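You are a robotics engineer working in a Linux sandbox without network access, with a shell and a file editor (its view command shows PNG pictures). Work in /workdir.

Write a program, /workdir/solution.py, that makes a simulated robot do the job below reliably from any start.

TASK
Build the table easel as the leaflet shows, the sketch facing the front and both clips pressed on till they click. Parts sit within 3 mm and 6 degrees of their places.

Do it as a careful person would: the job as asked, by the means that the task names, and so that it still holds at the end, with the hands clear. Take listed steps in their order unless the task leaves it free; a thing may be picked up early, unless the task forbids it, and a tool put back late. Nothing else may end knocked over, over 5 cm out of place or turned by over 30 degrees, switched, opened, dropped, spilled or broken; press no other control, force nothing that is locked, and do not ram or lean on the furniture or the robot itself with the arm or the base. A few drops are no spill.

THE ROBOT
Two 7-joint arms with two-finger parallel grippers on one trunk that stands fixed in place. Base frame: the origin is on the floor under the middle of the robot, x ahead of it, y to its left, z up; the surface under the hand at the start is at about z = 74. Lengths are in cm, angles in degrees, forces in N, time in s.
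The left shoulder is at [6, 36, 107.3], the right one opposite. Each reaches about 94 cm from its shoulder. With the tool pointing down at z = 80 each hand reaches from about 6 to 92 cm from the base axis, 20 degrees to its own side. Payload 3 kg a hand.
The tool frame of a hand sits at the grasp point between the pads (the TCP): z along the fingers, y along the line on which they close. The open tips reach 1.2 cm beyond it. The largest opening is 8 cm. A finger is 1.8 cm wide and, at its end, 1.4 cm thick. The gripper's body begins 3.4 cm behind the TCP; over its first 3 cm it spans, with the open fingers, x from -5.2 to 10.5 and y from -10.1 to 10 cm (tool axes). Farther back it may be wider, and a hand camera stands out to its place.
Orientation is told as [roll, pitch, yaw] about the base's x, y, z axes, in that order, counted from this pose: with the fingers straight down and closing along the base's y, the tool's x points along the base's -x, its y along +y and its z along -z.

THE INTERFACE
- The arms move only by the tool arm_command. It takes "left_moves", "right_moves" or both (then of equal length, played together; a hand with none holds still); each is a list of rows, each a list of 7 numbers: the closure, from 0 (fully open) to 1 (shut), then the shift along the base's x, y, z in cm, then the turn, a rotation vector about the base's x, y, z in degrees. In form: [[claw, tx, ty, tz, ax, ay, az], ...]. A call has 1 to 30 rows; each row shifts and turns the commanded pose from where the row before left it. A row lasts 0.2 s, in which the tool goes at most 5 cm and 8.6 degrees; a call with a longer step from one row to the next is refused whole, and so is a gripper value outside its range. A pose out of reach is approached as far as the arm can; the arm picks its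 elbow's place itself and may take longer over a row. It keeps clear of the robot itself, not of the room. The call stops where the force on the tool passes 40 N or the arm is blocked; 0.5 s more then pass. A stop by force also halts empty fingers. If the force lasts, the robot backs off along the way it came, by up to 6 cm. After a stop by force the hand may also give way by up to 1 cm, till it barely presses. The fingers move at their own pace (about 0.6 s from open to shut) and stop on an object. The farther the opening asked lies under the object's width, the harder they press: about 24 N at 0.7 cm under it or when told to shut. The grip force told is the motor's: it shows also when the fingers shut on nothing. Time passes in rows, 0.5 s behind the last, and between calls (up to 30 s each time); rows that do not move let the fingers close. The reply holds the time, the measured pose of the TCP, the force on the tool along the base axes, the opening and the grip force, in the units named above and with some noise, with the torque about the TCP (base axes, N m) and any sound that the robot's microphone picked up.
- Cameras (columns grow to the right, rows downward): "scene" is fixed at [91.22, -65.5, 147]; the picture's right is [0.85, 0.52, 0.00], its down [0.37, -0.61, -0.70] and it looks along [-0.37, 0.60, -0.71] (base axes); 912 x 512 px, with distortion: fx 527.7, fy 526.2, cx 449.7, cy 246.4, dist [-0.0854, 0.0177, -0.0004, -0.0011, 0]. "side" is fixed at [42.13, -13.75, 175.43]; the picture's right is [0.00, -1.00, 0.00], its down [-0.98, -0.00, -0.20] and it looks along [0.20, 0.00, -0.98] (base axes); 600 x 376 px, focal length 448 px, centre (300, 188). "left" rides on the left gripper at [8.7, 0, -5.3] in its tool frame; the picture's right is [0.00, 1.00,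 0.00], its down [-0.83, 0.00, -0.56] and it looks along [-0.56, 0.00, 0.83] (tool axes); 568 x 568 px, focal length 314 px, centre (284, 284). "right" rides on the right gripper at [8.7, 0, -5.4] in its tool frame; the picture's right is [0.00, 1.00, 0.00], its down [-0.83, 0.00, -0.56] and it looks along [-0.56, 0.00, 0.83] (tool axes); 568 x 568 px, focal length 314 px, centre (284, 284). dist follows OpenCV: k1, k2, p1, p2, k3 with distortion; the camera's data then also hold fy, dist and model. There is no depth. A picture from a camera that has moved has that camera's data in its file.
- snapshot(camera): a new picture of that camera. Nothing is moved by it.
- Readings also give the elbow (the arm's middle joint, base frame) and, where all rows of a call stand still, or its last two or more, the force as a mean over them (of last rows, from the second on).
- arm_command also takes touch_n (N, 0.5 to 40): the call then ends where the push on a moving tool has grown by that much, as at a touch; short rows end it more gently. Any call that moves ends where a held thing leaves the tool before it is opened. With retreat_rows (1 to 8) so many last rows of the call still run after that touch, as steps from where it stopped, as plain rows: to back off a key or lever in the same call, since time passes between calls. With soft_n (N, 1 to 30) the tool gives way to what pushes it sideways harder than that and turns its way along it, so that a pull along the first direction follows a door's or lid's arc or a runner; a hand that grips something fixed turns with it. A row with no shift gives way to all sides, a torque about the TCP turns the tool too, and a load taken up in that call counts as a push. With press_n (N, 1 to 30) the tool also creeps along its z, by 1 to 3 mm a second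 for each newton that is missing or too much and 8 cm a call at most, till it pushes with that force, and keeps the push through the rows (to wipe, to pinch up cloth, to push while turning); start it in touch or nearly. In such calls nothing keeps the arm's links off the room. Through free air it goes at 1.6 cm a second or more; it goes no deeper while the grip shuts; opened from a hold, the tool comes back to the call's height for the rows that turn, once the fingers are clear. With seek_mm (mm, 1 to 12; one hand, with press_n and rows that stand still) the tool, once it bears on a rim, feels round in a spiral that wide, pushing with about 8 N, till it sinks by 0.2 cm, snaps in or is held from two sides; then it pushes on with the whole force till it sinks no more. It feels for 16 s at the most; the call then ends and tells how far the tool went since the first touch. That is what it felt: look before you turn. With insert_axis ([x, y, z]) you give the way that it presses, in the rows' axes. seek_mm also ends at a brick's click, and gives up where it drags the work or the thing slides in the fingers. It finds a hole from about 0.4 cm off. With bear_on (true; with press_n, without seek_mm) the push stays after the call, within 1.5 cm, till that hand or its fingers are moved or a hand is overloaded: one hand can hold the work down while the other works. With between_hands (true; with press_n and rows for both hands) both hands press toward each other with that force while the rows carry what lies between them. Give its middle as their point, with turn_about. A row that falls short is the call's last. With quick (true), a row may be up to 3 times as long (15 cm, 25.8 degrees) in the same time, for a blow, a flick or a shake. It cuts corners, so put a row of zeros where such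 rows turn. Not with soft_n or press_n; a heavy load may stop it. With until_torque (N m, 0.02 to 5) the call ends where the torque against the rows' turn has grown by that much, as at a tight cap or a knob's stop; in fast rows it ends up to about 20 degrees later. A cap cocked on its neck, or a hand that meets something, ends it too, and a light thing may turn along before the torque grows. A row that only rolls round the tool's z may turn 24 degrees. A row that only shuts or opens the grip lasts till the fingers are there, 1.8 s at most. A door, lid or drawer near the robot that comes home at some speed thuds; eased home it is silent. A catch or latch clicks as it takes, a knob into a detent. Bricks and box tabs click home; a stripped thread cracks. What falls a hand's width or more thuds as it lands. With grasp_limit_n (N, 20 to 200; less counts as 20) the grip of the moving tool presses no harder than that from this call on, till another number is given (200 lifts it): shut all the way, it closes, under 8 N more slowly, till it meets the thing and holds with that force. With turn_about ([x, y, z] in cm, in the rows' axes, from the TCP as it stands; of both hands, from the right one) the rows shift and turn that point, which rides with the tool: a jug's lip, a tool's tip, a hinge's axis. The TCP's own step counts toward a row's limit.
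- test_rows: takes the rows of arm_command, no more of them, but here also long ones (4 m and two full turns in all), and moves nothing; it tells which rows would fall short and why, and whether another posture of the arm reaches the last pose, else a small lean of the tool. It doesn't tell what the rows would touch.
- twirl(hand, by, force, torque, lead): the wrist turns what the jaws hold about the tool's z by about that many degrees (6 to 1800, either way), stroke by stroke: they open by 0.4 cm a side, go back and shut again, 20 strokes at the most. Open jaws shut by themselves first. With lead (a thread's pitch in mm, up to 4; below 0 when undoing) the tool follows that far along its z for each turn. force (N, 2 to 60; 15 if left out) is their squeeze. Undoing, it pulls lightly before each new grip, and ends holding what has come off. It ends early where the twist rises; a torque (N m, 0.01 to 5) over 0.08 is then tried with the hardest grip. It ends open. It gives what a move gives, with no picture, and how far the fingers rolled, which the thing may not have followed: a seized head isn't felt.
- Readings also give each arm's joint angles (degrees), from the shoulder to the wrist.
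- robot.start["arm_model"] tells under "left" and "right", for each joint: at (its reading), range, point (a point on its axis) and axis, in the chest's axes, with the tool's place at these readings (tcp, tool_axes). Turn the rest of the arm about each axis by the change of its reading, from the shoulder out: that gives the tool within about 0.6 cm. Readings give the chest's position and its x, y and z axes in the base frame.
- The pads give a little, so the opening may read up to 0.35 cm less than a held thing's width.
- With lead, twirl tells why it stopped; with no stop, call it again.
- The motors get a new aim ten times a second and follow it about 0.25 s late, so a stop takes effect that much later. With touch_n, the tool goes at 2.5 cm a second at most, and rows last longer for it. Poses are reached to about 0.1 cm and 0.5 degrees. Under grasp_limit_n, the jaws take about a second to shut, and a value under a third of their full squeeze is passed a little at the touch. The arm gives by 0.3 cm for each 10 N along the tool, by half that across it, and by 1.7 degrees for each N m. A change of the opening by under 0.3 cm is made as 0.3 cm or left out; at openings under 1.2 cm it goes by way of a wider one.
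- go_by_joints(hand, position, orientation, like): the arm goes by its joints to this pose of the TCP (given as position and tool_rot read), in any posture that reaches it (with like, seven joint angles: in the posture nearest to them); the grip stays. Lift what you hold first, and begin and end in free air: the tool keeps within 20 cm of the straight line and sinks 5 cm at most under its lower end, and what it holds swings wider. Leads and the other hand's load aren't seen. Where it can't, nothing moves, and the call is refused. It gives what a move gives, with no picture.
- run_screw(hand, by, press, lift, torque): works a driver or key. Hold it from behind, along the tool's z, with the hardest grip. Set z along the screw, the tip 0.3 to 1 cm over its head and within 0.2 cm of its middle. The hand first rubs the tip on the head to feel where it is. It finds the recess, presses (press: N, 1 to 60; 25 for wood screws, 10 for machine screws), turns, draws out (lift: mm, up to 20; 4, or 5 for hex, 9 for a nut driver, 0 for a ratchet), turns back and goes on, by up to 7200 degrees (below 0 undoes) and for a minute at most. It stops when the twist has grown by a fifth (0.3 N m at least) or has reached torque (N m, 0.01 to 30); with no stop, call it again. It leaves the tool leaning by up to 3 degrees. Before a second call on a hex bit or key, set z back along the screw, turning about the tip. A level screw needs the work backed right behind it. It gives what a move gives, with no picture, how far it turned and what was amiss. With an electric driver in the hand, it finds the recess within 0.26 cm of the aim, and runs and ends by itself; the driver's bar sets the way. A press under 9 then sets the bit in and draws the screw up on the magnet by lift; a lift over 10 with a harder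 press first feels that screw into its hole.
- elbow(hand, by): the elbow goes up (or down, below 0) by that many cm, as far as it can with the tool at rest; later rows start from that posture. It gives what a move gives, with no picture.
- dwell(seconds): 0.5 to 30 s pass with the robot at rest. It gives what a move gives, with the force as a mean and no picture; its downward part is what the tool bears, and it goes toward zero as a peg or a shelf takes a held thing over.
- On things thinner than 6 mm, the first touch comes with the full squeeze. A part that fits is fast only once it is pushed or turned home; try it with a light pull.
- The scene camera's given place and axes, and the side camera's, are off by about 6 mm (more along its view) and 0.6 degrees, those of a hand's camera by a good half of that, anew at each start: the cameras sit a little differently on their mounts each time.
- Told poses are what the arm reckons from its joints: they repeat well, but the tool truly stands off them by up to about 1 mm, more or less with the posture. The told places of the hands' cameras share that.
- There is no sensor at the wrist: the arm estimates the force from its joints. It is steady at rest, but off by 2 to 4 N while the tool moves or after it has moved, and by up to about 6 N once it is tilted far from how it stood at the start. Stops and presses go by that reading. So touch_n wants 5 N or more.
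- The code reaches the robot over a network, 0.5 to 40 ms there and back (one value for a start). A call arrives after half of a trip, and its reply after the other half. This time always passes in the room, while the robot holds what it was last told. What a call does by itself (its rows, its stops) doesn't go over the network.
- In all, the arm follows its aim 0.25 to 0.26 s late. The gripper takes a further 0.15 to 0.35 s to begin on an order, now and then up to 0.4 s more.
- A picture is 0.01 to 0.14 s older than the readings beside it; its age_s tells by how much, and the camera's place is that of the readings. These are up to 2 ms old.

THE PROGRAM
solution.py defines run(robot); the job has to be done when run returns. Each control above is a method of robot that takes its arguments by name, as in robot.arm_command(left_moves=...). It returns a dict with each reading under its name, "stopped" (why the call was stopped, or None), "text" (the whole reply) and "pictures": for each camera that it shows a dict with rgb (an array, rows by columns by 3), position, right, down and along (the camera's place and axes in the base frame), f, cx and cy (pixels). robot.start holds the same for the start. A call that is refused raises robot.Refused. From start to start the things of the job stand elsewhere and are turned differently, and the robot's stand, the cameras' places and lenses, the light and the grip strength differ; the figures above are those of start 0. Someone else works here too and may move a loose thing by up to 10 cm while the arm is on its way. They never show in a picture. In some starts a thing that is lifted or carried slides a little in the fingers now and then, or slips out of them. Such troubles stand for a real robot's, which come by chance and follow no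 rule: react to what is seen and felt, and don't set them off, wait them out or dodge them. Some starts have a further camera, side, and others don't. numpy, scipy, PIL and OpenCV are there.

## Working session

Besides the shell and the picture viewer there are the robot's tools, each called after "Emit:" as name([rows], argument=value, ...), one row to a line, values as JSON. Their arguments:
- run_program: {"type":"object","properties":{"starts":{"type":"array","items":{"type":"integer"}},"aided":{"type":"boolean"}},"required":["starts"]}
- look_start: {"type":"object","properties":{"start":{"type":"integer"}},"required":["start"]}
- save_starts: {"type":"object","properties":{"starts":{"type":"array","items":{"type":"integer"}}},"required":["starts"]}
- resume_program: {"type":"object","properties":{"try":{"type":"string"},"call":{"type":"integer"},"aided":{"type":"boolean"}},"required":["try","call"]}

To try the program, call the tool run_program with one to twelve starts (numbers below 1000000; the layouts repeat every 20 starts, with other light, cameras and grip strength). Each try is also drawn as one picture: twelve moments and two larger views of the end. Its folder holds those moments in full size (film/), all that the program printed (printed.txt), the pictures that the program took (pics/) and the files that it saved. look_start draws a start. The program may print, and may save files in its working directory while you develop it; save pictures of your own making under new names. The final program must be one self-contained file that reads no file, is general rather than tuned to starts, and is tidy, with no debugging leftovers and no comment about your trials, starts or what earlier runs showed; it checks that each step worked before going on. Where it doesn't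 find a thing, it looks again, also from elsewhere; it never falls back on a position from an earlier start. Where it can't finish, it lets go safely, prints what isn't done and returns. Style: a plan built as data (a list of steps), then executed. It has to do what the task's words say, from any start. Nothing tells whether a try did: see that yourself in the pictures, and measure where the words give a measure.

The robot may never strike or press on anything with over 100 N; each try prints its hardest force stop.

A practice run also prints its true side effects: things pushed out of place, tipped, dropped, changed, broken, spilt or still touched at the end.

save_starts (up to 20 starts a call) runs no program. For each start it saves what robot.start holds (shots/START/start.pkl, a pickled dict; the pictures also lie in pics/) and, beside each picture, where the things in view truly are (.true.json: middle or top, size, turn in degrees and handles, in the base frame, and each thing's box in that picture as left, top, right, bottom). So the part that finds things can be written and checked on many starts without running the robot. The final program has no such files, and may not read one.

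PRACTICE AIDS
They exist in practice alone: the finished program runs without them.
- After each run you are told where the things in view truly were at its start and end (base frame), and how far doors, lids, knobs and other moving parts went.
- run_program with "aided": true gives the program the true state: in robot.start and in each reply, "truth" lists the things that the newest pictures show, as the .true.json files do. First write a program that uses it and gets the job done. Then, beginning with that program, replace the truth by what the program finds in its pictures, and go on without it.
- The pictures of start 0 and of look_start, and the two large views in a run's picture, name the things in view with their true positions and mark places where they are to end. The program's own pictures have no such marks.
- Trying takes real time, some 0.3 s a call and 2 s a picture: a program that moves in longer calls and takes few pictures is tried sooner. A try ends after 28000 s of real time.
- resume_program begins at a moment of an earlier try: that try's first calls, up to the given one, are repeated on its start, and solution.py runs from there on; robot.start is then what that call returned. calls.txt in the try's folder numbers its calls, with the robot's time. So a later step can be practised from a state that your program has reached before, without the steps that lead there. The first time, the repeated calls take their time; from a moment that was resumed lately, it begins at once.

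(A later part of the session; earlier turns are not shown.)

```bash
cd /workdir; cat src/h_grips.py src/i_bench.py
```

```text
# ---------------------------------------------------------------------------- choosing a grip

# The tool's pose in the part's frame once it is held, and while the fingers close on it.
Grip = namedtuple("Grip", "tool closing width cost")

# Where each part can be pinched: the point between the pads, the line on which they close, the width, a cost.
PINCHES = {
    SIDE: [((0, 0.7, 12.3), X, 0.9, 0)],
    RAIL: [((x, 0, z), Y, 0.9, 0.3 * abs(x) + cost) for x in (0, -0.6, 0.6, -3, 3, -7.5, 7.5)
           for z, cost in ((1.8, 0), (2.6, 0.4))]
    + [((x, y, 1.4), Z, 2.8, 1 + 0.1 * abs(x)) for x in (0, -4.3, 4.3, -7.3, 7.3) for y in (-0.95, 0.95)],
    LEDGE: [((x, 0, z), Y, 2.9, 0.1 * abs(x) + z - 1.5) for x in (0, -4, 4, -8.3, 8.3, -8.8, 8.8) for z in (1.5, 1.8)],
    BOARD: [((x, 0, 14.1), Y, 0.6, 0.2 * abs(x)) for x in (0, -2.5, 2.5, -8.3, 8.3)],
    CLIP: [((x, 0, 2.0), Y, 1.3, 3 * abs(x)) for x in (0, -0.4, 0.4)]
    + [((0, y, 2.0), X, 3.0, 2) for y in (-1.0, 1.0)],
    CUP: [(x * np.cross(across, Z) + z * Z, across, 3.6, 0.3 * abs(x) + cost) for across in (X, Y)
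          for x in (0, -1.1, 1.1) for z, cost in ((4.6, 0), (5.3, 0.3), (6.0, 0.8))]
    + [(y * across + 5.2 * Z, across, 0.25, 2) for across in (X, Y) for y in (-1.675, 1.675)],
}
# A light bar that stands close to something may be taken askew: it tips into line with the pads.
SKEWS = {RAIL: (0, -15, 15), LEDGE: (0, -12, 12)}


@functools.cache
def grips(kind):
    """All grips on a part: each pinch from every direction, with the camera to either side."""
    found = []
    for (point, across, width, cost), skew in itertools.product(PINCHES[kind], SKEWS.get(kind, (0,))):
        for way, degrees in itertools.product((across, -across), np.arange(0, 360, 7.5)):
            along = turn(across, degrees) @ (Y if across is Z else -Z)
            axes = np.c_[np.cross(way, along), way, along]
            if not skew or (across is Y and along[2] < -0.8):
                found.append(Grip(pose(point, axes), pose(point, turn(X, skew) @ axes), width, cost + abs(skew) / 5))
    return found


def lean(tool):
    return np.degrees(np.arccos(np.clip(-tool[..., 2, 2], -1, 1)))


def strain(hand, tools, most_lean=62):
    """Postures for these tool poses and what each costs; out of reach costs without end."""
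    tools = np.asarray(tools)
    postures, costs = np.zeros((len(tools), 7)), np.full(len(tools), np.inf)
    upright = lean(tools) < most_lean
    if upright.any():
        found, reached = hand.chain.solve(tools[upright])
        room = np.minimum(found - hand.chain.low, hand.chain.high - found).min(1)
        cost = (lean(tools[upright]) / 35) ** 2 + (np.maximum(25 - room, 0) / 12) ** 2
        cost += (np.maximum(60 - found[:, 3], 0) / 15) ** 2 + (np.maximum(np.abs(found[:, 4]) - 40, 0) / 50) ** 2
        cost += np.maximum(-hand.outward * tools[upright, 1, 3], 0) / 25
        postures[upright], costs[upright] = found, np.where(reached, cost, np.inf)
    return postures, costs


def cheapest(options, extra_cost, count=1, limit=14.0):
    """The best of some (cost, option) pairs, with a further cost that is worked out only where it can matter."""
    best = []
    for cost, option in sorted(options, key=lambda entry: entry[0]):
        if cost >= limit:
            break
        cost += extra_cost(option)
        if cost < limit:
            best = sorted(best + [(cost, option)], key=lambda entry: entry[0])[:count]
            limit = best[-1][0] if len(best) == count else limit
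    return best


class Site:
    """A pose from which a part is taken or to which it is put, with the ways to it for a hand.

    The part comes out of it along `out`, and is free once it has gone as far as `depth`.
    """

    def __init__(self, kind, frame, room, out=Z, depth=1.5, taking=False):
        self.kind, self.frame, self.room, self.out, self.depth, self.taking = kind, frame, room, out, depth, taking
        self.known = {}

    def tool(self, grip):
        return self.frame @ (grip.closing if self.taking else grip.tool)

    def gap(self, grip):
        return grip.width + (1.6 if self.taking else 1.0)

    def strains(self, hand, some):
        return strain(hand, np.reshape([self.tool(grip) for grip in some], (-1, 4, 4)))[1]

    def within_reach(self, hand):
        """The grips that this hand can have here, as far as its joints go, and their costs."""
        some = grips(self.kind)
        costs = self.strains(hand, some) + [grip.cost for grip in some]
        return [grip for grip, cost in zip(some, costs) if cost < np.inf], costs[costs < np.inf]

    def remembered(self, topic, grip, work_out):
        key = topic, self.tool(grip).tobytes()
            self.known[key] = work_out(self.tool(grip))

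    def empty_way(self, grip):
        """The cost and the poses of the open hand's way out, which is also its way in."""
        return self.remembered("empty", grip, lambda tool: self.room.plus(
            apply(self.frame, self.kind.outline)).way_out(tool, [(-tool[:3, 2], 6)], self.gap(grip)))

    def loaded_way(self, grip):
        """The same for the hand with the part in it."""
        load, free = (self.kind.solid, inverse(grip.tool)), (self.out, self.depth + 0.4)
        return self.remembered("loaded", grip, lambda tool: min(
            (self.room.way_out(tool, [free, (way, 1.5)], grip.width, load) for way in (self.out, -tool[:3, 2])),
            key=lambda found: found[0]))

    def cost(self, hand, grip, loaded=True):
        """What the narrowness here costs with this grip; without end if the hand or its arm has no room."""
        cost, path = self.empty_way(grip)
        if path and loaded:
            more, lifting = self.loaded_way(grip)
            cost, path = cost + more, lifting and path + lifting

        def arm_follows(tool):
            postures, reached = hand.chain.solve([tool, *path])
            return (reached.all() and np.ptp(postures, axis=0).max() < 90
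                    and min(self.room.arm_clearance(hand.chain, posture) for posture in postures) > 1)
        return cost if path and self.remembered(hand.name, grip, arm_follows) else np.inf


class InHand:
    """Takes the place of the site that a part comes from, when a hand holds it already."""

    def __init__(self, thing, room):
        self.kind, self.room, self.hand = thing.kind, room, thing.hand
        self.grips = [thing.grip._replace(tool=inverse(thing.frame))]
        far, angle = difference(thing.grip.tool, self.grips[0].tool)
        self.grips += [thing.grip] * int(far < 0.4 and angle < 5)

    def within_reach(self, hand):
        some = self.grips if hand is self.hand else []
        return some, 3.0 * np.arange(len(some))

    def cost(self, hand, grip):
        return 0.0


# ---------------------------------------------------------------------------- planning a move

# A hand with this grip brings the part to a site. There the other hand may take it over, with the onward grip.
Move = namedtuple("Move", "hand grip site onward", defaults=[None])

# Balls that cover a gripper, as middle and radius, and places at which the two hands can meet.
GRIPPER_BALLS = np.array([(0, y, -7, 4.0) for y in (-7.5, -4, 0, 4, 7.5)] + [(0, y, -1.5, 1.8) for y in (-2, 2)]
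                         + [(0, 0, z, 6.5) for z in (-15, -22)] + [(9.2, 0, -6.4, 3.0), (-3.5, 0, -6.4, 2.8)])
HANDS_APART = 2.0
MEETING_PLACES = list(itertools.product((44, 52, 60), (-12, 0, 12), (92, 99, 106)))


def shortlist(hands, site, count):
    """The cheapest hands and grips for one site alone."""
    options = [(cost, (hand, grip)) for hand in hands for grip, cost in zip(*site.within_reach(hand))]
    return cheapest(options, lambda option: site.cost(*option), count)


def direct(hands, source, targets):
    """The cheapest move that brings a part straight to one of the targets."""
    options = []
    for hand in hands:
        some, costs = source.within_reach(hand)
        options += [(cost, Move(hand, grip, target)) for target in targets
                    for grip, cost in zip(some, costs + target.strains(hand, some))]

    def narrowness(move):
        if move.site.empty_way(move.grip)[0] == np.inf:
            return np.inf
        return source.cost(move.hand, move.grip) + move.site.cost(move.hand, move.grip)
    return cheapest(options, narrowness)


def by_way_of(hands, source, targets, spots):
    """The cheapest move to a spot on the table from which another grip leads to one of the targets."""
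    firsts = shortlist(hands, source, 25)
    seconds = [entry for target in targets for entry in shortlist(hands, target, 5)]
    if not (firsts and seconds and spots):
        return []
    ups = [Site(spot.kind, spot.frame, spot.room, depth=spot.depth, taking=True) for spot in spots]
    putting, taking = (np.array([cost + strain(hand, [site.tool(grip) for site in sites])[1]
                                 for cost, (hand, grip) in holds]) for holds, sites in ((firsts, spots), (seconds, ups)))
    least = putting.min(0) + taking.min(0)
    moves = {}

    def narrowness(i):
        down = cheapest(zip(putting[:, i], (hold for _, hold in firsts)), lambda hold: spots[i].cost(*hold))
        up = down and cheapest(zip(taking[:, i], (hold for _, hold in seconds)), lambda hold: ups[i].cost(*hold))
        moves[i] = down and Move(*down[0][1], spots[i])
        return down[0][0] + up[0][0] - least[i] if up else np.inf
    return [(cost, moves[i]) for cost, i in cheapest(zip(least, range(len(spots))), narrowness, limit=24)]


def from_hand_to_hand(hands, source, targets):
    """The cheapest move to the other hand, which takes the part with a grip that leads to one of the targets."""
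    options = []
    for (giver, taker), target in itertools.product((hands, hands[::-1]), targets):
        (givings, here), (takings, there) = source.within_reach(giver), target.within_reach(taker)
        if givings and takings:
            theirs = np.array([apply(grip.tool, GRIPPER_BALLS[:, :3]) for grip in takings])
            radii = GRIPPER_BALLS[:, 3]
            for giving, cost in zip(givings, here):
                gaps = cdist(theirs.reshape(-1, 3), apply(giving.tool, GRIPPER_BALLS[:, :3])) - radii
                gaps = (gaps.min(1).reshape(len(takings), -1) - radii).min(1)
                costs = cost + there + np.maximum(6 - gaps, 0) ** 2 / 4
                options += [(costs[i], (giver, giving, taker, takings[i], target))
                            for i in np.flatnonzero((gaps > HANDS_APART) & (costs < 16))]

    def narrowness(option):
        giver, giving, taker, taking, target = option
        return np.inf if source.cost(giver, giving) == np.inf else source.cost(giver, giving) + target.cost(taker, taking)
    found = []
    for cost, (giver, giving, taker, taking, _) in cheapest(options, narrowness, count=10, limit=20):
        found += [(cost + more, Move(giver, giving, site, taking))
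                  for more, site in meeting(source, giver, giving, taker, taking)]
    return sorted(found, key=lambda entry: entry[0])[:1]


def meeting(source, giver, giving, taker, taking):
    """The best site in the air for a handover: both tools lean alike, each to the side of its own arm."""
    up = -unit(giving.tool[:3, 2] + taking.tool[:3, 2])
    across = apply(giving.tool, -20 * Z) - apply(taking.tool, -20 * Z)
    across = unit(across - up * (across @ up)) * giver.outward
    middle = (giving.tool[:3, 3] + taking.tool[:3, 3]) / 2
    frames = [pose(place, turn(Z, yaw) @ [np.cross(across, up), across, up]) @ pose(-middle)
              for place in MEETING_PLACES for yaw in range(-60, 61, 15)]
    (givers, here), (takers, there) = (strain(hand, [frame @ grip.tool for frame in frames], most_lean=75)
                                       for hand, grip in ((giver, giving), (taker, taking)))

    def narrowness(i):
        cost = Site(source.kind, frames[i], source.room, depth=0).cost(giver, giving)
        for hand, grip, other, theirs, posture in ((taker, taking, giver, giving, givers[i]),
                                                   (giver, giving, taker, taking, takers[i])):
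            room = source.room.plus(arm_points(other.chain, posture, frames[i] @ theirs.tool, theirs.width + 1.0))
            cost += Site(source.kind, frames[i], room, taking=hand is taker).cost(hand, grip, loaded=False)
        return cost
    costs = here + there + [(frame[2, 3] - TABLE) / 20 for frame in frames]
    return [(cost, Site(source.kind, frames[i], source.room, depth=0))
            for cost, i in cheapest(zip(costs, range(len(frames))), narrowness, limit=20)]


def lookouts(hand, room, hiders, points, blind):
    """The best tool poses from which a free hand sees these points, looking across the direction `blind`."""
    angles = list(itertools.product(range(0, 360, 15), (110, 125, 140), range(0, 360, 45)))
    cameras = [(far, pose(points.mean(0) - far * axes[:, 2], axes @ turn(X, aside)))
               for axes in Rotation.from_euler("ZXZ", angles, degrees=True).as_matrix()
               for far in (22, 27, 33, 40) for aside in (8, -20)]
    tools = np.array([camera for _, camera in cameras]) @ inverse(hand.mount)
    sights = unit(points.mean(0) - np.array([camera[:3, 3] for _, camera in cameras]))
    postures, costs = strain(hand, tools)
    costs = 0.3 * costs + [(far / 20) ** 2 for far, _ in cameras] + 6 * (sights @ blind) ** 2 + 2 * sights[:, 2] ** 2

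    def hindrance(i):
        if (min(room.clearance(solid, tools[i], 4.5) for solid in (fingers(WIDEST), GRIPPER)) < 4.5
                or room.arm_clearance(hand.chain, postures[i]) < 4):
            return np.inf
        seen_from = inverse(cameras[i][1])
        solids = [(solid, seen_from @ frame) for solid, frame in hiders + [(fingers(WIDEST), tools[i])]]
        return 7 * (first_hit(solids, apply(seen_from, points)) < 0.99).mean()
    return [tools[i] for _, i in cheapest(zip(costs, range(len(tools))), hindrance, count=3)]


# ---------------------------------------------------------------------------- the bench

KIT = {BASE: 1, RACK: 1, HOLDER: 1, SIDE: 2, BOARD: 1, CLIP: 2, LEDGE: 1, RAIL: 2, CUP: 1}
# Camera places for the left hand, with pitch and yaw; the right hand's are their mirror images.
LOOKOUTS = [((40, 26, 119), 24, 0), ((60, 24, 119), 24, 0), ((56, 32, 115), 12, -85), ((54, 14, 115), 15, 65)]
MORE_LOOKOUTS = [((34, 18, 116), 34, -35), ((70, 17, 118), 8, 0), ((48, 42, 117), 22, -45)]
CONFIRMED, CERTAIN = 0.5, 0.62
ABOUT_TURN = pose(axes=turn(Z, 180))


class Bench:
    """The table, what is known of the things on it, and the two hands that look at them."""

    def __init__(self, robot):
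        readings = dict(robot.start)
        self.hands = [Hand(robot, name, readings) for name in ("left", "right")]
        self.hands[0].partner, self.hands[1].partner = reversed(self.hands)
        self.things, self.seated = [], {}
        self.backdrop, self.wall, self.bare = np.zeros((0, 3)), np.inf, np.zeros((0, 2))

    def all_of(self, kind):
        return [thing for thing in self.things if thing.kind is kind]

    @property
    def base(self):
        if not self.all_of(BASE):
            raise Trouble("the base is not to be seen")
        return self.all_of(BASE)[0]

    def held(self, hand):
        return next((thing for thing in self.things if thing.hand is hand), None)

    # ---- moving about

    def room(self, *without):
        clouds = [apply(t.pose, t.kind.outline) for t in self.things if t not in without]
        return Room(np.vstack([self.backdrop, *clouds]), self.wall)

    def with_arm(self, room, hand):
        return room.plus(arm_points(hand.chain, hand.posture, hand.tool, hand.gap))

    def travel(self, hand, goal):
        thing = self.held(hand)
        room = self.with_arm(self.room(thing), hand.partner)
        gap = hand.gap if thing else max(hand.gap, WIDEST * (1 - hand.closure))
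        route = room.route(hand, goal, gap, thing and (thing.kind.solid, thing.frame))
        if route is None:
            raise Trouble(f"there is no clear way for the {hand.name} hand")
        hand.move(*route, settle=1)
        if difference(hand.tool, goal)[0] > 1:
            raise Trouble(f"the {hand.name} hand fell short")

    def park(self, hand):
        goal = pose((38, 43 * hand.outward, 112), TOOL_DOWN)
        if difference(hand.tool, goal)[0] > 3:
            self.travel(hand, goal)

    # ---- looking

    def survey(self):
        """Looks the table over from above, adjusts the cameras and finds everything."""
        for hand in self.hands:
            hand.move(shifted(hand.tool, Z * (113 - hand.tool[2, 3])))
        views = self.look_round(LOOKOUTS)
        for hand in self.hands:
            hand.table_shade = table_shade([view for view in views if view.hand is hand])
        hints = self.take_stock(views, self.hands)
        self.backdrop, self.wall, self.bare = Chart(views, self.things).backdrop()
        self.search(views, hints, self.hands)
        unknowns = {thing: at_rest(thing, 0.15, 1) for thing in self.things}
        unknowns.update({hand: mount_error(hand, 0.2, 0.2) for hand in self.hands})
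        unknowns.update({view: Unknown(np.eye(4), 0.04, 0.05) for view in views})
        Fit(views, unknowns, self.things).refine(((6, 2.5), (4, 1.5), (4, 1.2))).commit()
        self.sort_out()

    def review(self, place=None):
        """Looks the table over again, closely at one place, and brings what is known of it up to date."""
        views = self.look_at(place) if place is not None else []
        for hand in self.hands:
            self.park(hand)
        views += self.look_round(LOOKOUTS)
        if self.all_of(BASE) and not self.measure_easel(views, roughly=True):
            self.forget(self.base, *self.seated.values())
        standing = [thing for thing in self.things if thing.hand is None]
        support = Fit(views, {thing: at_rest(thing, 0.05, 0.5) for thing in standing}, self.things).refine().support()
        note("review", *((t.kind.name, support[t]) for t in support))
        self.forget(*(thing for thing, (share, count) in support.items() if share < 0.6 and count > 20))
        self.search(views, self.take_stock(views))
        self.sort_out()
        if not any(map(self.held, self.hands)):
            self.bare = Chart(views, self.things).backdrop()[2]

    def forget(self, *things):
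        self.things = [thing for thing in self.things if thing not in things]
        self.seated = {name: thing for name, thing in self.seated.items() if thing not in things}

    def sort_out(self):
        """Works out which parts are in their seats."""
        self.seated = {}
        for step in PLAN if self.all_of(BASE) else ():
            for thing in self.all_of(step.kind):
                if thing.hand is None and self.sits(thing, step):
                    self.seated[step.name] = thing

    def sits(self, thing, step):
        """Whether a part is right down in its seat. It may lean there, as the rails will set a side upright."""
        seat = self.seat(step)
        miss = inverse(seat) @ thing.pose @ nearest_twin(step.kind, thing.pose, seat)
        feet = apply(miss, np.outer(step.notches, X)) - np.outer(step.notches, X)
        return bool((np.abs(feet) < (0.3, 0.3, 0.2)).all()) and difference(miss, np.eye(4))[1] < 5.5

    def look_round(self, lookouts):
        views, free = [], [hand for hand in self.hands if not self.held(hand)]
        for (x, y, z), pitch, yaw in lookouts:
            for hand in free:
                hand.move(hand.tool_for_camera((x, y * hand.outward, z), pitch, yaw * hand.outward))
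            views += [hand.look() for hand in free]
        return views

    def look_at(self, place):
        """Close pictures of one place, from as many sides as a free hand can get to."""
        views = []
        for hand in sorted(self.hands, key=lambda hand: -hand.outward * place[1]):
            if not self.held(hand) and len(views) < 2:
                self.park(hand.partner)
                for pitch, yaw in ((30, 0), (5, -70), (0, 0), (5, 70)):
                    along = (turn(Z, yaw) @ turn(Y, pitch) @ TOOL_DOWN @ hand.mount[:3, :3])[:, 2]
                    camera = (*place[:2], TABLE + 2) - 36 * along
                    with contextlib.suppress(Trouble):
                        self.travel(hand, hand.tool_for_camera(camera, pitch, yaw))
                        views.append(hand.look())
                self.park(hand)
        return views

    def missing(self):
        return [kind for kind, count in KIT.items() for _ in range(count - len(self.all_of(kind)))]

    def search(self, views, hints, hands=()):
        """Takes more pictures while something is missing: from elsewhere, and of what looked most like it."""
        for close in (True, False, True):
            if self.missing() and (hints or not close):
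                for hand in self.hands:
                    self.park(hand)
                views += sum(map(self.look_at, hints[:2]), []) if close else self.look_round(MORE_LOOKOUTS)
                hints = self.take_stock(views, hands)

    def take_stock(self, views, hands=()):
        """Looks in these pictures for all that is missing; gives the places where something is in doubt."""
        hints = []
        for kind in self.missing():
            load = [(rider, seat) for rider, seat in STORED.get(kind, ()) if rider is not RAIL and not self.seated]
            adjusted, best = hands if kind is BASE else (), (0.0, None)
            for guesses, askew in self.guesses(kind, views):
                best = max(best, recognise(kind, guesses, views, self.things, load, adjusted, askew),
                           key=lambda found: found[0])
                note("seeking", kind.name, len(guesses), askew, best[0])
                if best[0] > CERTAIN or (best[0] > CONFIRMED and kind not in PINCHES):
                    break
            if best[0] > CONFIRMED:
                self.things.append(best[1].commit().things[0])
                note("found", kind.name, best[0], self.things[-1].middle(), self.things[-1].pose[2, :3])
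            elif best[1]:
                hints.append(best[1].things[0].middle())
        return hints

    def guesses(self, kind, views):
        """Lists of poses to try, the likeliest first: the part's usual places, the table, and on top of things."""
        seats = [stand.pose @ seat for stand in self.things for stored, seat in STORED.get(stand.kind, ())
                 if stored is kind]
        seats += [seat @ ABOUT_TURN for seat in seats if len(kind.twins) == 1]
        seats += [self.base.pose @ step.seat for step in PLAN if step.kind is kind and self.all_of(BASE)]
        yield [seat for seat in seats if not crowded(Thing(kind, seat), self.all_of(kind), 0.3)], False
        chart, ways = Chart(views, self.things), resting(kind)
        yield chart.guesses(kind, ways[:1], [TABLE], 8) + chart.guesses(kind, ways[1:] * (kind in PINCHES), [TABLE], 6), False
        if kind in PINCHES:
            yield chart.guesses(kind, ways, [TABLE + 1.1, TABLE + 2.0], 8), True

    def relocate(self, thing, view):
        """Corrects a part's pose from a close picture; tells whether it is still there."""
        fit = Fit([view], {thing: at_rest(thing, 0.5, 3)}, self.things)
        share, count = fit.search(pixels_for(1.5, thing, [view])).refine().support()[thing]
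        note("relocate", thing.kind.name, fit.colouring(thing), share, count, fit.twists()[:3], np.degrees(fit.twists()[3:]))
        there = share * count / (count + 4) > 0.55 and fit.colouring(thing) > 0.35
        if there:
            fit.commit()
        return there

    def refit(self, thing, views, slight, *large):
        """Adjusts a part's pose slightly, or by much if that explains the pictures clearly better.

        Gives the share of its edges that the pictures then confirm.
        """
        best = Fit(views, {thing: slight}, self.things).refine()
        share, count = best.support()[thing]
        for unknown in large:
            fit = Fit(views, {thing: unknown}, self.things).search(36).refine()
            if fit.support()[thing][0] > share + 0.04 + 2 / (count + 1):
                note("refit", thing.kind.name, share, fit.support()[thing], fit.twists()[:3], np.degrees(fit.twists()[3:]))
                best, (share, count) = fit, fit.support()[thing]
            if share > 0.78:
                break
        best.commit()
        return share

    def measure_easel(self, views, held=None, roughly=False):
        """Corrects the poses of the base, the parts on it and a part in a hand; tells whether the easel is there.

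        All pictures but the first may be a little out, as the two arms don't reckon quite alike.
        """
        base, riders = self.base, dict.fromkeys(self.seated.values(), self.base)
        if roughly:
            Fit(views, {base: at_rest(base, 0.5, 1.6)}, self.things, riders).search(20).commit()
        unknowns = {step.name: step for step in PLAN}
        unknowns = {part: in_seat(part, base.pose @ unknowns[name].seat) for name, part in self.seated.items()}
        unknowns.update({view: Unknown(view.hand.mount, 0.08, 0.12) for view in views[1:]})
        unknowns.update({base: at_rest(base, 0.12, 0.4)} | ({held: in_fingers(held, 0.1, 1)} if held else {}))
        fit = Fit(views, unknowns, self.things, riders).refine(((9, 3.5), (5, 2), (4, 1.2)))
        support = fit.support()
        note("measure", *(f"{t.kind.name[:2]} {support[t][0]:.2f}/{support[t][1]}" for t in support),
             *(unknowns[v].twist[:3] for v in views[1:2]))
        fit.commit()
        shares, counts = np.transpose([support[thing] for thing in support if thing is not held])
        return shares @ counts > CONFIRMED * counts.sum()

    def bearings(self, step):
        """The points at which a part touches others in its seat: as planned, and as those parts truly stand."""
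        points, planned, actual = apply(self.base.pose @ step.seat, step.kind.outline), [], []
        bearers = [(self.base.pose @ done.seat, self.seated[done.name]) for done in itertools.takewhile(lambda done: done is not step, PLAN)
                   if done.name in self.seated]
        for place, bearer in [(self.base.pose, self.base), *bearers]:
            planned.append(points[bearer.kind.solid.distance(apply(inverse(place), points)) < 0.3])
            actual.append(apply(bearer.pose @ nearest_twin(bearer.kind, bearer.pose, place) @ inverse(place), planned[-1]))
        return np.vstack(planned), np.vstack(actual)

    def seat(self, step):
        """Where a part has to go: its place in the plan, moved as the parts that bear it are."""
        planned, actual = self.bearings(step)
        spin = Rotation.align_vectors(actual - actual.mean(0), planned - planned.mean(0))[0].as_matrix()
        return pose(actual.mean(0), spin) @ pose(-planned.mean(0)) @ self.base.pose @ step.seat

    def spots(self, thing):
        """Sites on the bare table at which a part could be set down upright."""
        room, bare = self.room(thing), cKDTree(self.bare)
        tall = cKDTree(room.points[room.points[:, 2] > TABLE + 3, :2])
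        middles = sorted(self.bare[::23], key=lambda at: 0.15 * np.linalg.norm(at - (55, 0)) - min(tall.query(at)[0], 18))
        chosen, spots = [], []
        for middle in middles:
            if len(spots) < 200 and all(np.linalg.norm(middle - other) > 6 for other in chosen):
                frames = [pose((*middle, TABLE), turn(Z, yaw)) @ resting(thing.kind)[0]
                          for yaw in range(0, 360 // len(thing.kind.twins), 22)]
                rim = block(*zip(thing.kind.solid.low - 1.5, thing.kind.solid.high + 1.5))
                frames = [frame for frame in frames
                          if bare.query(apply(frame, np.vstack([rim, thing.kind.skin[::9]]))[:, :2])[0].max() < CELL
                          and room.clearance(thing.kind.solid, shifted(frame, Z)) > 0.99]
                chosen += [middle] * bool(frames)
                spots += frames
        return [Site(thing.kind, spot, room, depth=0.5) for spot in spots]
```

```bash
cd /workdir; cat src/j_work.py src/k_plan.py; cat dev/spy.py dev/exp2.py tmp/pics.py tmp/t3.py tmp/replay.py tmp/calls.py
```

```text
# ---------------------------------------------------------------------------- handling the parts

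# Offsets along the easel's x and y that are tried in turn when a part bears on a rim.
NUDGES = 0.06 * np.array([(0, 0), (0, 0), (1, 0), (-1, 0), (0, 1), (0, -1), (2, 0), (-2, 0), (0, 2), (0, -2),
                          (1, 1), (-1, -1), (1, -1), (-1, 1), (3.5, 0), (-3.5, 0)])


class Builder(Bench):
    """Carries out the steps of the plan."""

    def __init__(self, robot):
        super().__init__(robot)
        self.in_work = None

    def advance(self, step):
        """Makes the next move of a step: brings its part to the seat, to the other hand or to the table."""
        self.in_work = None
        thing, source, move = self.choose(step)
        self.in_work = thing
        note("way", step.name, move.hand.name, move.grip.tool[:3, 3], move.grip.width, lean(move.site.tool(move.grip)),
             move.site.frame[:3, 3], move.onward and move.onward.tool[:3, 3])
        self.park(move.hand.partner)
        if thing.hand is None:
            self.take(move.hand, thing, move.grip, source)
        if move.onward:
            self.hand_over(thing, move.site, move.onward)
        elif move.site.depth > 0.6:
            self.put_in(thing, move.site, step)
        else:
            self.set_down(thing, move.site)

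    def choose(self, step):
        """The part to use for a step, where it comes from, and its next move."""
        held = [thing for thing in self.things if thing.hand]
        parts = held or [thing for thing in self.all_of(step.kind) if thing not in self.seated.values()]
        if not parts:
            raise Trouble(f"the {step.kind.name} is not to be seen")
        cases, out = [], self.base.pose[:3, :3] @ step.out
        for thing in parts:
            room = self.room(thing)
            source = InHand(thing, room) if held else Site(thing.kind, thing.pose, room, taking=True)
            seats = [Site(step.kind, self.seat(step) @ twin, room, out, step.rims[0] + 0.4) for twin in step.kind.twins]
            cases.append((thing, source, seats if thing.kind is step.kind else self.spots(thing)))
        for planner in (lambda thing, source, seats: direct(self.hands, source, seats),
                        lambda thing, source, seats: by_way_of(self.hands, source, seats, self.spots(thing)),
                        lambda thing, source, seats: from_hand_to_hand(self.hands, source, seats)):
            found = [(cost, thing, source, move) for thing, source, seats in cases
                     for cost, move in planner(thing, source, seats)]
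            if found:
                return min(found, key=lambda entry: entry[0])[1:]
        raise Trouble(f"no grip leads from where the {step.kind.name} is to its seat")

    def recover(self):
        """Gets the hands free after a trouble and finds out how things stand."""
        place = None if self.in_work is None else self.in_work.middle()
        for hand in self.hands:
            hand.stay(2)
            if self.held(hand) and not self.holds(hand):
                self.held(hand).pass_to(None)
                hand.move(shifted(hand.tool, 4 * Z), pace=1, touch_n=15)
        if self.in_work and self.in_work.hand is None:
            self.forget(self.in_work)
        self.review(None if self.in_work and self.in_work.hand else place)

    # ---- taking and letting go

    def holds(self, hand):
        return abs(hand.gap - self.held(hand).grip.width) < min(0.45, 0.7 * self.held(hand).grip.width)

    def check_hold(self, hand):
        if not self.holds(hand):
            raise Trouble("the part has slipped out")

    def grasp(self, hand, thing, grip, site):
        """Comes up to a part, measuring it on the way, and closes the fingers on it."""
        approach = inverse(site.tool(grip)) @ site.empty_way(grip)[1][-1]
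        hand.closure = 1 - site.gap(grip) / WIDEST
        self.travel(hand, site.tool(grip) @ approach)
        if not self.relocate(thing, hand.look()) or apart(thing.kind, thing.pose, site.frame) > 0.6:
            raise Trouble("the part is not where it was")
        goal = thing.pose @ grip.closing
        hand.move(goal @ approach, goal @ pose((0, 0, -3.5)), pace=3)
        if not hand.move(goal, pace=0.5, touch_n=8, settle=1) and self.relocate(thing, hand.look()):
            hand.move(thing.pose @ grip.closing, settle=1)
            hand.open_to(0)
            note("gripped", hand.gap, hand.readings[hand.name + "_grip_force"], hand.force)
            if abs(hand.gap - grip.width) < 0.3:
                thing.frame, thing.hand, thing.grip = inverse(grip.tool), hand, grip
                return
            hand.open_to(site.gap(grip))
        hand.move(goal @ approach, pace=1.5)
        raise Trouble("the fingers did not get round the part")

    def take(self, hand, thing, grip, site):
        self.grasp(hand, thing, grip, site)
        shift = hand.tool[:3, 3] - site.tool(grip)[:3, 3]
        lifts = [pose(tool[:3, 3] + shift, hand.tool[:3, :3]) for tool in site.loaded_way(grip)[1]]
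        hand.move(lifts[0], pace=0.6)
        hand.move(*lifts[1:], pace=3)

    def measure_hold(self, thing, views):
        self.check_hold(thing.hand)
        down = -thing.hand.tool[2, :3] * (1, 0, 1)
        starts = [np.r_[slide * down, 0, np.radians(tip), 0] for slide, tip in (
            (0, 0), (1.1, 0), (2.2, 0), (3.3, 0), (0, 12), (0, -12), (0, 24), (0, -24))]
        return self.refit(thing, views, in_fingers(thing, 0.05, 0.5), *(in_fingers(thing, 0.5, 5, at) for at in starts))

    def let_go(self, hand, grip, site):
        back = inverse(site.tool(grip)) @ site.empty_way(grip)[1][-1]
        start = hand.aim
        hand.open_to(site.gap(grip))
        hand.move(start @ pose((0, 0, -2.5)), pace=0.8)
        hand.move(start @ back, pace=3, settle=1)

    def set_down(self, thing, site):
        hand, grip = thing.hand, thing.grip
        self.travel(hand, site.loaded_way(grip)[1][-1])
        self.measure_hold(thing, [hand.look()])
        goal = site.frame @ inverse(thing.frame)
        hand.move(shifted(goal, 1.2 * Z), pace=2)
        hand.move(shifted(goal, -0.2 * Z), pace=0.15, touch_n=6, settle=1)
        thing.hand, thing.frame = None, site.frame
        self.let_go(hand, grip, site)
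        if not self.relocate(thing, hand.look()):
            raise Trouble("the part did not stay where it was set down")

    def hand_over(self, thing, site, onward):
        giver, taker, grip = thing.hand, thing.hand.partner, thing.grip
        self.travel(giver, site.tool(grip))
        self.measure_hold(thing, [giver.look()])
        thing.pass_to(None)
        try:
            meeting = Site(thing.kind, thing.pose, self.with_arm(site.room, giver), taking=True)
            if meeting.cost(taker, onward, loaded=False) == np.inf:
                raise Trouble("the hands have no room to meet")
            self.grasp(taker, thing, onward, meeting)
        except Trouble:
            thing.pass_to(giver)
            raise
        self.let_go(giver, grip, Site(thing.kind, site.frame, site.room))
        self.park(giver)

    # ---- putting in

    def put_in(self, thing, site, step):
        hand = thing.hand
        fitting = Fitting(self, thing, step, site)
        grip, site = fitting.line_up()
        try:
            fitting.feed()
        except Trouble:
            if self.holds(hand):
                hand.move(*site.loaded_way(grip)[1], pace=0.6, touch_n=20)
            raise
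        thing.pass_to(None)
        self.let_go(hand, grip, site)
        self.check_seat(thing, step, [watcher.look() for watcher in fitting.watchers])

    def check_seat(self, thing, step, views):
        """Makes sure that a part has stayed in its seat after the fingers have left it."""
        self.measure_easel(views)
        support = self.refit(thing, views, loose(thing, 0.1, 1), loose(thing, 0.4, 3))
        seat = self.seat(step)
        note("released", support, to_twist(inverse(seat) @ thing.pose @ nearest_twin(step.kind, thing.pose, seat)) * (1, 1, 1, 57.3, 57.3, 57.3))
        if support < 0.6 or not self.sits(thing, step):
            raise Trouble("the part is not in its seat")
        self.seated[step.name] = thing


class Fitting:
    """One part on its way into its seat, watched by the hand that holds it and, from the side, by the other."""

    def __init__(self, builder, thing, step, site):
        self.builder, self.thing, self.hand, self.step, self.site = builder, thing, thing.hand, step, site
        self.twin = nearest_twin(step.kind, builder.seat(step), site.frame)
        self.watchers = [self.hand]
        self.seat = self.spread = None

    def measure(self, roughly=False):
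        builder, views = self.builder, [watcher.look() for watcher in self.watchers]
        if roughly and not builder.measure_easel(views, roughly=True):
            raise Trouble("the easel is not where it was")
        builder.measure_hold(self.thing, views)
        builder.measure_easel(views, self.thing)
        self.seat = builder.seat(self.step)
        planned, actual = builder.bearings(self.step)
        along = apply(inverse(builder.base.pose @ self.step.seat), planned)[:, 0]
        self.spread = np.polyfit(along, apply(inverse(self.seat), actual)[:, 0] - along, 1)[0]
        note("at", self.heights(), self.miss(), 12 * self.spread)

    def miss(self):
        part = self.thing.pose @ inverse(self.twin)
        return np.array([apply(inverse(self.seat) @ part, (x, 0, 0))[:2] - (x * (1 + self.spread), 0) for x in self.step.notches])

    def heights(self, tool=None):
        """How far the part's notches, or its foot, stand above their places."""
        part = (self.hand.tool if tool is None else tool) @ self.thing.frame @ inverse(self.twin)
        feet = np.outer(self.step.notches, X)
        return (apply(part, feet) - apply(self.seat, feet)) @ self.site.out

    def tool_for(self, heights, notch=0.0, nudge=(0, 0)):
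        """The tool's pose with the notches at these heights, and the one at x = `notch` just over its bearer."""
        tilt = turn(Y, np.degrees((heights[0] - heights[-1]) / 12))
        aside = self.seat[:3, :2] @ np.add(nudge, (notch * self.spread, 0))
        part = shifted(self.seat @ self.step.entry @ pose(axes=tilt), np.mean(heights) * self.site.out + aside)
        return part @ self.twin @ inverse(self.thing.frame)

    def way_in(self):
        """Plans anew for things as they are now; gives the grip and the poses from the seat outward."""
        self.site = Site(self.step.kind, self.seat @ self.twin, self.builder.room(self.thing), self.site.out, self.site.depth)
        for grip in InHand(self.thing, self.site.room).grips:
            if self.site.cost(self.hand, grip) < np.inf:
                return grip, self.site.loaded_way(grip)[1]
        raise Trouble("there is no room for the hand at the seat")

    def line_up(self):
        """Brings the part to just over its seat; gives the grip as it is now and the site."""
        self.seat = self.builder.seat(self.step)
        self.builder.travel(self.hand, shifted(self.way_in()[1][-1], 3 * Z))
        self.measure(roughly=True)
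        self.post_watcher(self.site.tool(self.way_in()[0]))
        self.measure(roughly=True)
        grip, way = self.way_in()
        self.hand.move(way[-1], pace=1.5)
        if self.hand.move(*reversed(way), pace=0.5, touch_n=10, settle=1):
            self.hand.move(way[-1], pace=0.5, touch_n=20)
            raise Trouble("something is in the way")
        return grip, self.site

    def post_watcher(self, lowest):
        """Brings the free hand to where it sees what the holding hand can't: the part's place along the pads."""
        builder, hand, watcher = self.builder, self.hand, self.hand.partner
        posture = hand.chain.solve([lowest], [hand.posture])[0][0]
        room = builder.with_arm(builder.room(), hand).plus(arm_points(hand.chain, posture, lowest, hand.gap))
        hiders = [(thing.kind.solid, thing.pose) for thing in builder.things if thing is not self.thing]
        hiders += [(GRIPPER, lowest), (fingers(round(hand.gap, 1)), lowest)]
        points = apply(shifted(self.seat, self.step.rims[-1] * self.site.out), self.step.kind.outline[::5])
        watcher.closure = 0.0
        for tool in lookouts(watcher, room, hiders, points, lowest[:3, 0]):
            with contextlib.suppress(Trouble):
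                builder.travel(watcher, tool)
                watcher.stay()
                self.watchers.append(watcher)
                note("watcher", apply(inverse(self.seat), (tool @ watcher.mount)[:3, 3]), lean(tool))
                return

    def feed(self):
        """Takes the part past the rims of its seat one by one, and then home."""
        tries = Counter()
        self.measure()
        while self.heights().max() > 0.15 or not tries[0]:
            rims = [rim for rim in self.step.rims for height in self.heights() if height > rim - 0.15]
            if tries[len(rims)] == (len(NUDGES) if rims else 3):
                raise Trouble("the part does not go in")
            if rims:
                self.pass_rim(rims[0], NUDGES[tries[len(rims)]])
            else:
                self.push_home()
            tries[len(rims)] += 1
            self.measure()

    def pass_rim(self, rim, nudge):
        """Lowers the part a little way past a rim. At the last rim it is tilted to enter one notch at a time."""
        hand, notches = self.hand, np.array(self.step.notches)
        outside = self.heights() > rim - 0.15
        first = np.where(outside, self.heights(self.seat @ self.twin @ self.thing.grip.tool), np.inf).argmin()

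        def tool_at(height):
            if rim > self.step.rims[-1]:
                return self.tool_for(np.full(len(notches), height), nudge=nudge)
            heights = np.where(outside, height + 0.55, rim - 0.3)
            heights[first] = height
            return self.tool_for(heights, notches[first], nudge)

        note("rim", rim, first, nudge)
        if self.heights().max() < rim + 0.2 or self.heights()[first] < rim + 0.2:
            hand.move(tool_at(rim + 0.6), pace=0.3, touch_n=15)
        if hand.creep(tool_at(rim + 0.45)) or hand.creep(tool_at(rim + 0.32)):
            return
        self.measure()
        foot = apply(self.thing.frame @ inverse(self.twin), notches[first] * X)
        for goal in (tool_at(rim + height) for height in (0.25, 0.2, 0.16, 0.13)):
            if hand.creep(goal):
                return
            note("crept", self.miss())
            if np.linalg.norm(np.cross(apply(hand.tool, foot) - apply(goal, foot), self.site.out)) < 0.03:
                break
        touched = hand.creep(tool_at(rim - 0.32))
        note("down", touched, self.heights(), self.miss(), hand.force)

    def push_home(self):
        hand, level = self.hand, np.ones(len(self.step.notches))
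        touched = hand.creep(self.tool_for(0.2 * level)) or hand.creep(self.tool_for(-0.3 * level), touch_n=9)
        note("home", touched, self.heights(), self.miss(), hand.force)
        if self.step.kind is CLIP:
            hand.clicked = False
            for force in (16, 30, 30):
                if not hand.clicked:
                    hand.stay(15, press_n=force, insert_axis=[float(v) for v in -self.site.out])
                    note("pressed", force, hand.clicked, self.heights(), self.miss(), hand.force)
            if not hand.clicked:
                raise Trouble("the clip does not click")


# ---------------------------------------------------------------------------- the plan

# A part's seat in the base's frame, the way in which it comes out of it, the heights over the seat at which it can
# catch on a rim, where along its length it is notched, and how it is held off its seat while it goes in.
Step = namedtuple("Step", "name kind seat out rims notches entry", defaults=[(0,), np.eye(4)])

LEAN = turn(X, -18.6)
BOARD_SEAT = pose((-2.5, -2.66, 5.4), LEAN) @ pose((0, -0.3, 0))
PLAN = [
    Step("left side", SIDE, pose((-8.5, 0, 0.8)), Z, [1.2]),
    Step("right side", SIDE, pose((3.5, 0, 0.8)), Z, [1.2]),
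    Step("low rail", RAIL, pose((-2.5, 4.8, 2.6)), Z, [2.8, 1.4], (-6, 6)),
    Step("top rail", RAIL, pose((-2.5, 2.2, 13.0)), Z, [2.8, 1.4], (-6, 6)),
    Step("ledge", LEDGE, pose((-2.5, -3.95, 3.8)), Z, [0.55], (-6, 6)),
    Step("board", BOARD, BOARD_SEAT, Z, [0.7], entry=pose((0, -0.04, 0), turn(X, 0.7))),
    Step("left clip", CLIP, BOARD_SEAT @ pose((-5.5, 0, 13.6)), LEAN @ Z, [1.9, 0.5]),
    Step("right clip", CLIP, BOARD_SEAT @ pose((5.5, 0, 13.6)), LEAN @ Z, [1.9, 0.5]),
    Step("cup", CUP, pose((9.2, 3.0, 0.8)), Z, [1.2]),
]
MOST_MOVES = 7


def sounds(reply):
    return [l for l in reply["text"].split("\n") if not l.startswith(("left", "right", "chest", "t:", "stopped in row"))]


def note(*a):
    pass


def run(robot):
    builder, moves = Builder(robot), Counter()
    builder.survey()
    while step := next((step for step in PLAN if step.name not in builder.seated), None):
        moves[step.name] += 1
        if moves[step.name] > MOST_MOVES:
            break
        try:
            builder.advance(step)
        except Trouble as trouble:
            note("TROUBLE", trouble)
            builder.recover()
    for hand in builder.hands:
        builder.park(hand)
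"""Development only: wraps the robot, logs calls and keeps pictures."""
import pickle, numpy as np, time, cv2
class Spy:
    def __init__(s,robot,quiet=False):
        s._r=robot; s.start=robot.start; s.Refused=robot.Refused; s.log=[]; s.n=0; s.last=dict(robot.start); s.tag=''; s.quiet=quiet; s.calls=[]
    def __getattr__(s,name):
        f=getattr(s._r,name)
        def g(**k):
            s.n+=1
            o=f(**k)
            if name=='snapshot':
                p=dict(o['pictures'][k['camera']]); p['rgb']=cv2.imencode('.png',np.asarray(p['rgb']))[1]
                a=k['camera']; p.update(arm=a,tag=f'{s.n} {s.tag}',truth=o.get('truth'),gap=s.last.get(a+'_finger_gap'),call=s.n); s.log.append(p)
            else:
                s.last.update(o)
            s.calls.append((s.n,name,k,{a:b for a,b in o.items() if a!='pictures'}))
            return o
        return g
    def save(s):
        pickle.dump(dict(start={k:v for k,v in s.start.items() if k!='pictures'},start_pics={h:{k:v for k,v in s.start['pictures'][h].items() if k!='rgb'} for h in s.start['pictures']},pics=s.log,calls=s.calls),open('spy.pkl','wb'))
import devrun, easel, numpy as np, contextlib
from easel import *
def close(b,hand,target,direction,dists,elevs=(25,35,45,55)):
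    az=np.degrees(np.arctan2(direction[1],direction[0]))
    for far in dists:
      for el in elevs:
        for daz in (0,20,-20):
          for roll in (0,180,45,-45,90,-90,135,-135):
            for aside in (0,-20):
                axes=Rotation.from_euler('ZXZ',(az+90+daz,90+el,roll+180),degrees=True).as_matrix()
                tool=pose(target-far*axes[:,2],axes@turn(X,aside))@inverse(hand.mount)
                if lean(tool)>65: continue
                room=b.with_arm(b.room(),hand.partner)
                if room.spare(tool,8.0)[:2].min()<1.5: continue
                if strain(hand,[tool],65)[1][0]==np.inf: continue
                with contextlib.suppress(Trouble):
                    b.travel(hand,tool); hand.stay(); hand.look(); easel.note('CLOSE',far,el,daz,roll,aside); return
    easel.note('CLOSE none')
def f(robot):
    b=Builder(robot); L,R=b.hands; L.closure=0; b.park(R)
    side=b.seated['right side']; x,y=b.base.pose[:3,0],b.base.pose[:3,1]
    close(b,L,apply(side.pose,(0,4.8,4)),-x,(11,13,15,18,22))
    close(b,L,apply(side.pose,(0,2.2,14)),-x,(11,13,15,18,22))
    close(b,L,apply(side.pose,(0,-4,4)),-x,(11,13,15,18,22))
    rail=[t for t in b.all_of(RAIL) if t.pose[2,3]<74.3][0]
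    for sx in (6,-6):
        for sy in (1,-1): close(b,L,apply(rail.pose,(sx,0,1)),sy*rail.pose[:3,1],(11,13,15,18))
def run(robot): devrun.run(robot,f,state='/workdir/runs/021_start13/state_71.pkl',most=1)
import sys; sys.path.insert(0,'/workdir/dev')
from tools import *
d=pickle.load(open(sys.argv[1]+'/spy.pkl','rb')); want=[int(a) for a in sys.argv[2].split(',')]
sc=float(sys.argv[3]) if len(sys.argv)>3 else 0.7
crop=[int(a) for a in sys.argv[4].split(',')] if len(sys.argv)>4 else None
ims=[]
class V: pass
for p in d['pics']:
    if p['call'] in want:
        v=V(); v.rgb=cv2.imdecode(p['rgb'],1)
        im=overlay(v,[],sc,crop=crop).copy(); cv2.putText(im,str(p['call']),(4,16),0,.6,(0,255,255),2); ims.append(im)
print([p['call'] for p in d['pics'] if min(want)-6<p['call']<max(want)+6])
grid(ims,min(len(ims),max(1,int(1300/ims[0].shape[1]))))
import sys; sys.path.insert(0,'/workdir/dev')
from tools import *
import devrun
def state(run,n):
    _,b=devrun.load_state(f'{run}/state_{n}.pkl')
    d=pickle.load(open(run+'/spy.pkl','rb')); H={h.name:h for h in b.hands}; V={}
    for p in d['pics']:
        p=dict(p); p['rgb']=cv2.imdecode(p['rgb'],1); V[p['call']]=(p,H[p['arm']])
    def view(c):
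        for n_,name,k,o in d['calls']:
            if n_<c and name!='snapshot': b.hands[0].readings.update(o)
        return View(V[c][0],V[c][1])
    return b,view
if __name__=='__main__':
    b,view=state('runs/011_start17',92)
    rail=[t for t in b.all_of(RAIL) if t not in b.seated.values()][0]
    ims=[]
    for c in (103,107,119,123):
        v=view(c); h=v.hand
        g=[g for g in grips(RAIL) if np.allclose(g.tool[:3,3],(0,0,2.6)) and g.tool[2,2]<-.999][0]
        rail.frame=inverse(g.tool); rail.hand=h
        if c<110: ims.append(overlay(v,b.things,1.15))
        u={rail:in_fingers(.4,4)}
        f=Fit([v],u,b.things).search(24).refine(); print(c,f.twists().round(3),f.support()[rail],np.sqrt(np.diag(np.linalg.inv(f.normal))).round(3))
    grid(ims,2)
# offline replay of the measurements of one insertion
import sys; sys.path.insert(0,'/workdir/tmp')
from t3 import *
def setup(run,n):
    b,view=state(run,n)
    way=[l for l in open(run+'/log.txt') if l.startswith(f'{n} ') and ' way ' in l][0]
    step=[s for s in PLAN if s.name in way][0]
    thing,source,move=b.choose(step)[:3]
    if thing.hand is None: thing.hand=move.hand; thing.grip=move.grip; thing.frame=inverse(move.grip.tool)
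    return b,view,step,thing,move
if __name__=='__main__':
    run,n=sys.argv[1],int(sys.argv[2]); b,view,step,thing,move=setup(run,n)
    easel.note=lambda *a:print(*map(devrun.fmt,a))
    for c in map(int,sys.argv[3].split(',')):
        vs=[view(c-1),view(c)]
        b.measure_easel(vs,roughly=True); b.measure_hold(thing,vs); b.measure_easel(vs,thing)
        for s in PLAN[:2]: print(tw(inverse(b.base.pose@s.seat)@b.seated[s.name].pose))
    T=[b.base,*b.seated.values(),thing]
    crop=[int(a) for a in sys.argv[5].split(',')] if len(sys.argv)>5 else None
    grid([overlay(vs[0],T,1.3),overlay(vs[1],T,float(sys.argv[4]),crop=crop)],2)
import sys,pickle
d=pickle.load(open(sys.argv[1]+'/spy.pkl','rb'))
a,b=int(sys.argv[2]),int(sys.argv[3])
for n,name,k,o in d['calls']:
    if a<=n<=b and name!='snapshot':
        kk={x:(len(y) if isinstance(y,list) else y) for x,y in k.items()}
        print(n,name,kk)
        if len(sys.argv)>4: print(o['text']); print([x for x in o])
        else:
            h='left' if 'left_moves' in k else 'right'
            print('   ',o['t'],o[h+'_position'],o[h+'_tool_rot'],'F',o[h+'_wrist_force'],'T',o[h+'_torque'],'gap',o[h+'_finger_gap'],o[h+'_grip_force'],o['stopped'])
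```

```bash
cd /workdir; cat dev/tools.py; cat runs/024_start13/log.txt; python3 tmp/pics.py runs/024_start13 74,77,80,83,87,90 0.75
```

```text
import sys,pickle; sys.path.insert(0,'/workdir/dev')
from easel import *
import easel
class FakeHand:
    def __init__(s,n):
        s.name=n; s.told_mount=pose((8.66,0,-5.37 if n=='left' else -5.41),np.c_[Y,unit(np.array([-.8268,0,-.5625])),unit(np.array([-.5625,0,.8268]))]); s.mount=s.told_mount.copy()
KINDS={'easel base':BASE,'easel side':SIDE,'cross rail':RAIL,'pencil ledge':LEDGE,'drawing board':BOARD,'stump cup':CUP,'board clip':CLIP,'slotted rack':RACK,'board holder':HOLDER}
def truth_things(tr):
    out=[]
    for t in tr:
        if t['name'] in KINDS:
            k=KINDS[t['name']]; R=turn(Z,t['yaw'])@turn(X,t['tilt'])
            out.append(Thing(k,pose(np.array(t['centre'])-R@k.solid.middle,R)))
    return out
def overlay(view,things,scale=1,gain=1.3,crop=None,fit=None):
    im=np.clip(255*(view.rgb/255.)**(1/gain),0,255).astype(np.uint8)[:,:,::-1]
    im=cv2.resize(im,None,fx=scale,fy=scale,interpolation=cv2.INTER_CUBIC)
    f=fit or Fit([view],{t:loose(t,1,1) for t in things},things) if things else None
    for t in things:
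        pts,px,n,e=f.samples(view,t,3.5)
        for p in px:
            q=((p+.5)*scale-.5).round().astype(int); im[q[1],q[0]]=(255,255,0)
            if scale>=2: im[q[1]:q[1]+2,q[0]:q[0]+2]=(255,255,0)
    if crop is not None: im=im[int(crop[1]*scale):int(crop[3]*scale),int(crop[0]*scale):int(crop[2]*scale)]
    return cv2.rotate(im,cv2.ROTATE_180)
def grid(ims,cols,out='/workdir/tmp/a.png'):
    h=max(i.shape[0] for i in ims); w=max(i.shape[1] for i in ims)
    ims=[np.pad(i,((0,h-i.shape[0]),(0,w-i.shape[1]),(0,0))) for i in ims]
    while len(ims)%cols: ims.append(np.zeros_like(ims[0]))
    cv2.imwrite(out,np.vstack([np.hstack(ims[i:i+cols]) for i in range(0,len(ims),cols)]))
def tw(T): t=to_twist(T); return np.r_[t[:3],np.degrees(t[3:])].round(3)
def yaw_of(T): return round(float(np.degrees(np.arctan2(T[1,0],T[0,0]))),2)
np.set_printoptions(suppress=True,linewidth=200)
def load_spy(path):
    d=pickle.load(open(path+'/spy.pkl','rb')); H={n:FakeHand(n) for n in('left','right')}
    for n in H:
        if len(d['start_pics'])>1: H[n].told_mount=inverse(reading_pose(d['start'],n))@camera_pose(d['start_pics'][n]); H[n].mount=H[n].told_mount.copy()
    V=[]
    for p in d['pics']:
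        p=dict(p); p['rgb']=cv2.imdecode(p['rgb'],1); v=View(p,H[p['arm']],p['gap']); v.tag=p['tag']; v.truth=p['truth']; V.append(v)
    return d,H,V
def all_truth(s):
    import json,glob
    out={}
    for f in sorted(glob.glob(f'/workdir/shots/{s}/pics/*.true.json')):
        j=json.load(open(f)); j=j['things'] if isinstance(j,dict) and 'things' in j else j
        for t in j: out[(t['name'],tuple(t['centre']))]=t
    return list(out.values())
74 122s CLOSE 11 55 0 -135 0
77 126s CLOSE 11 25 0 180 0
80 130s CLOSE 11 25 0 135 -20
83 134s CLOSE 11 25 20 180 -20
87 143s CLOSE 11 35 -20 -135 -20
90 149s CLOSE 11 35 20 180 -20
93 156s CLOSE 11 35 0 -135 -20
93 156s real 46.07
[74, 77, 80, 83, 87, 90, 93]
```

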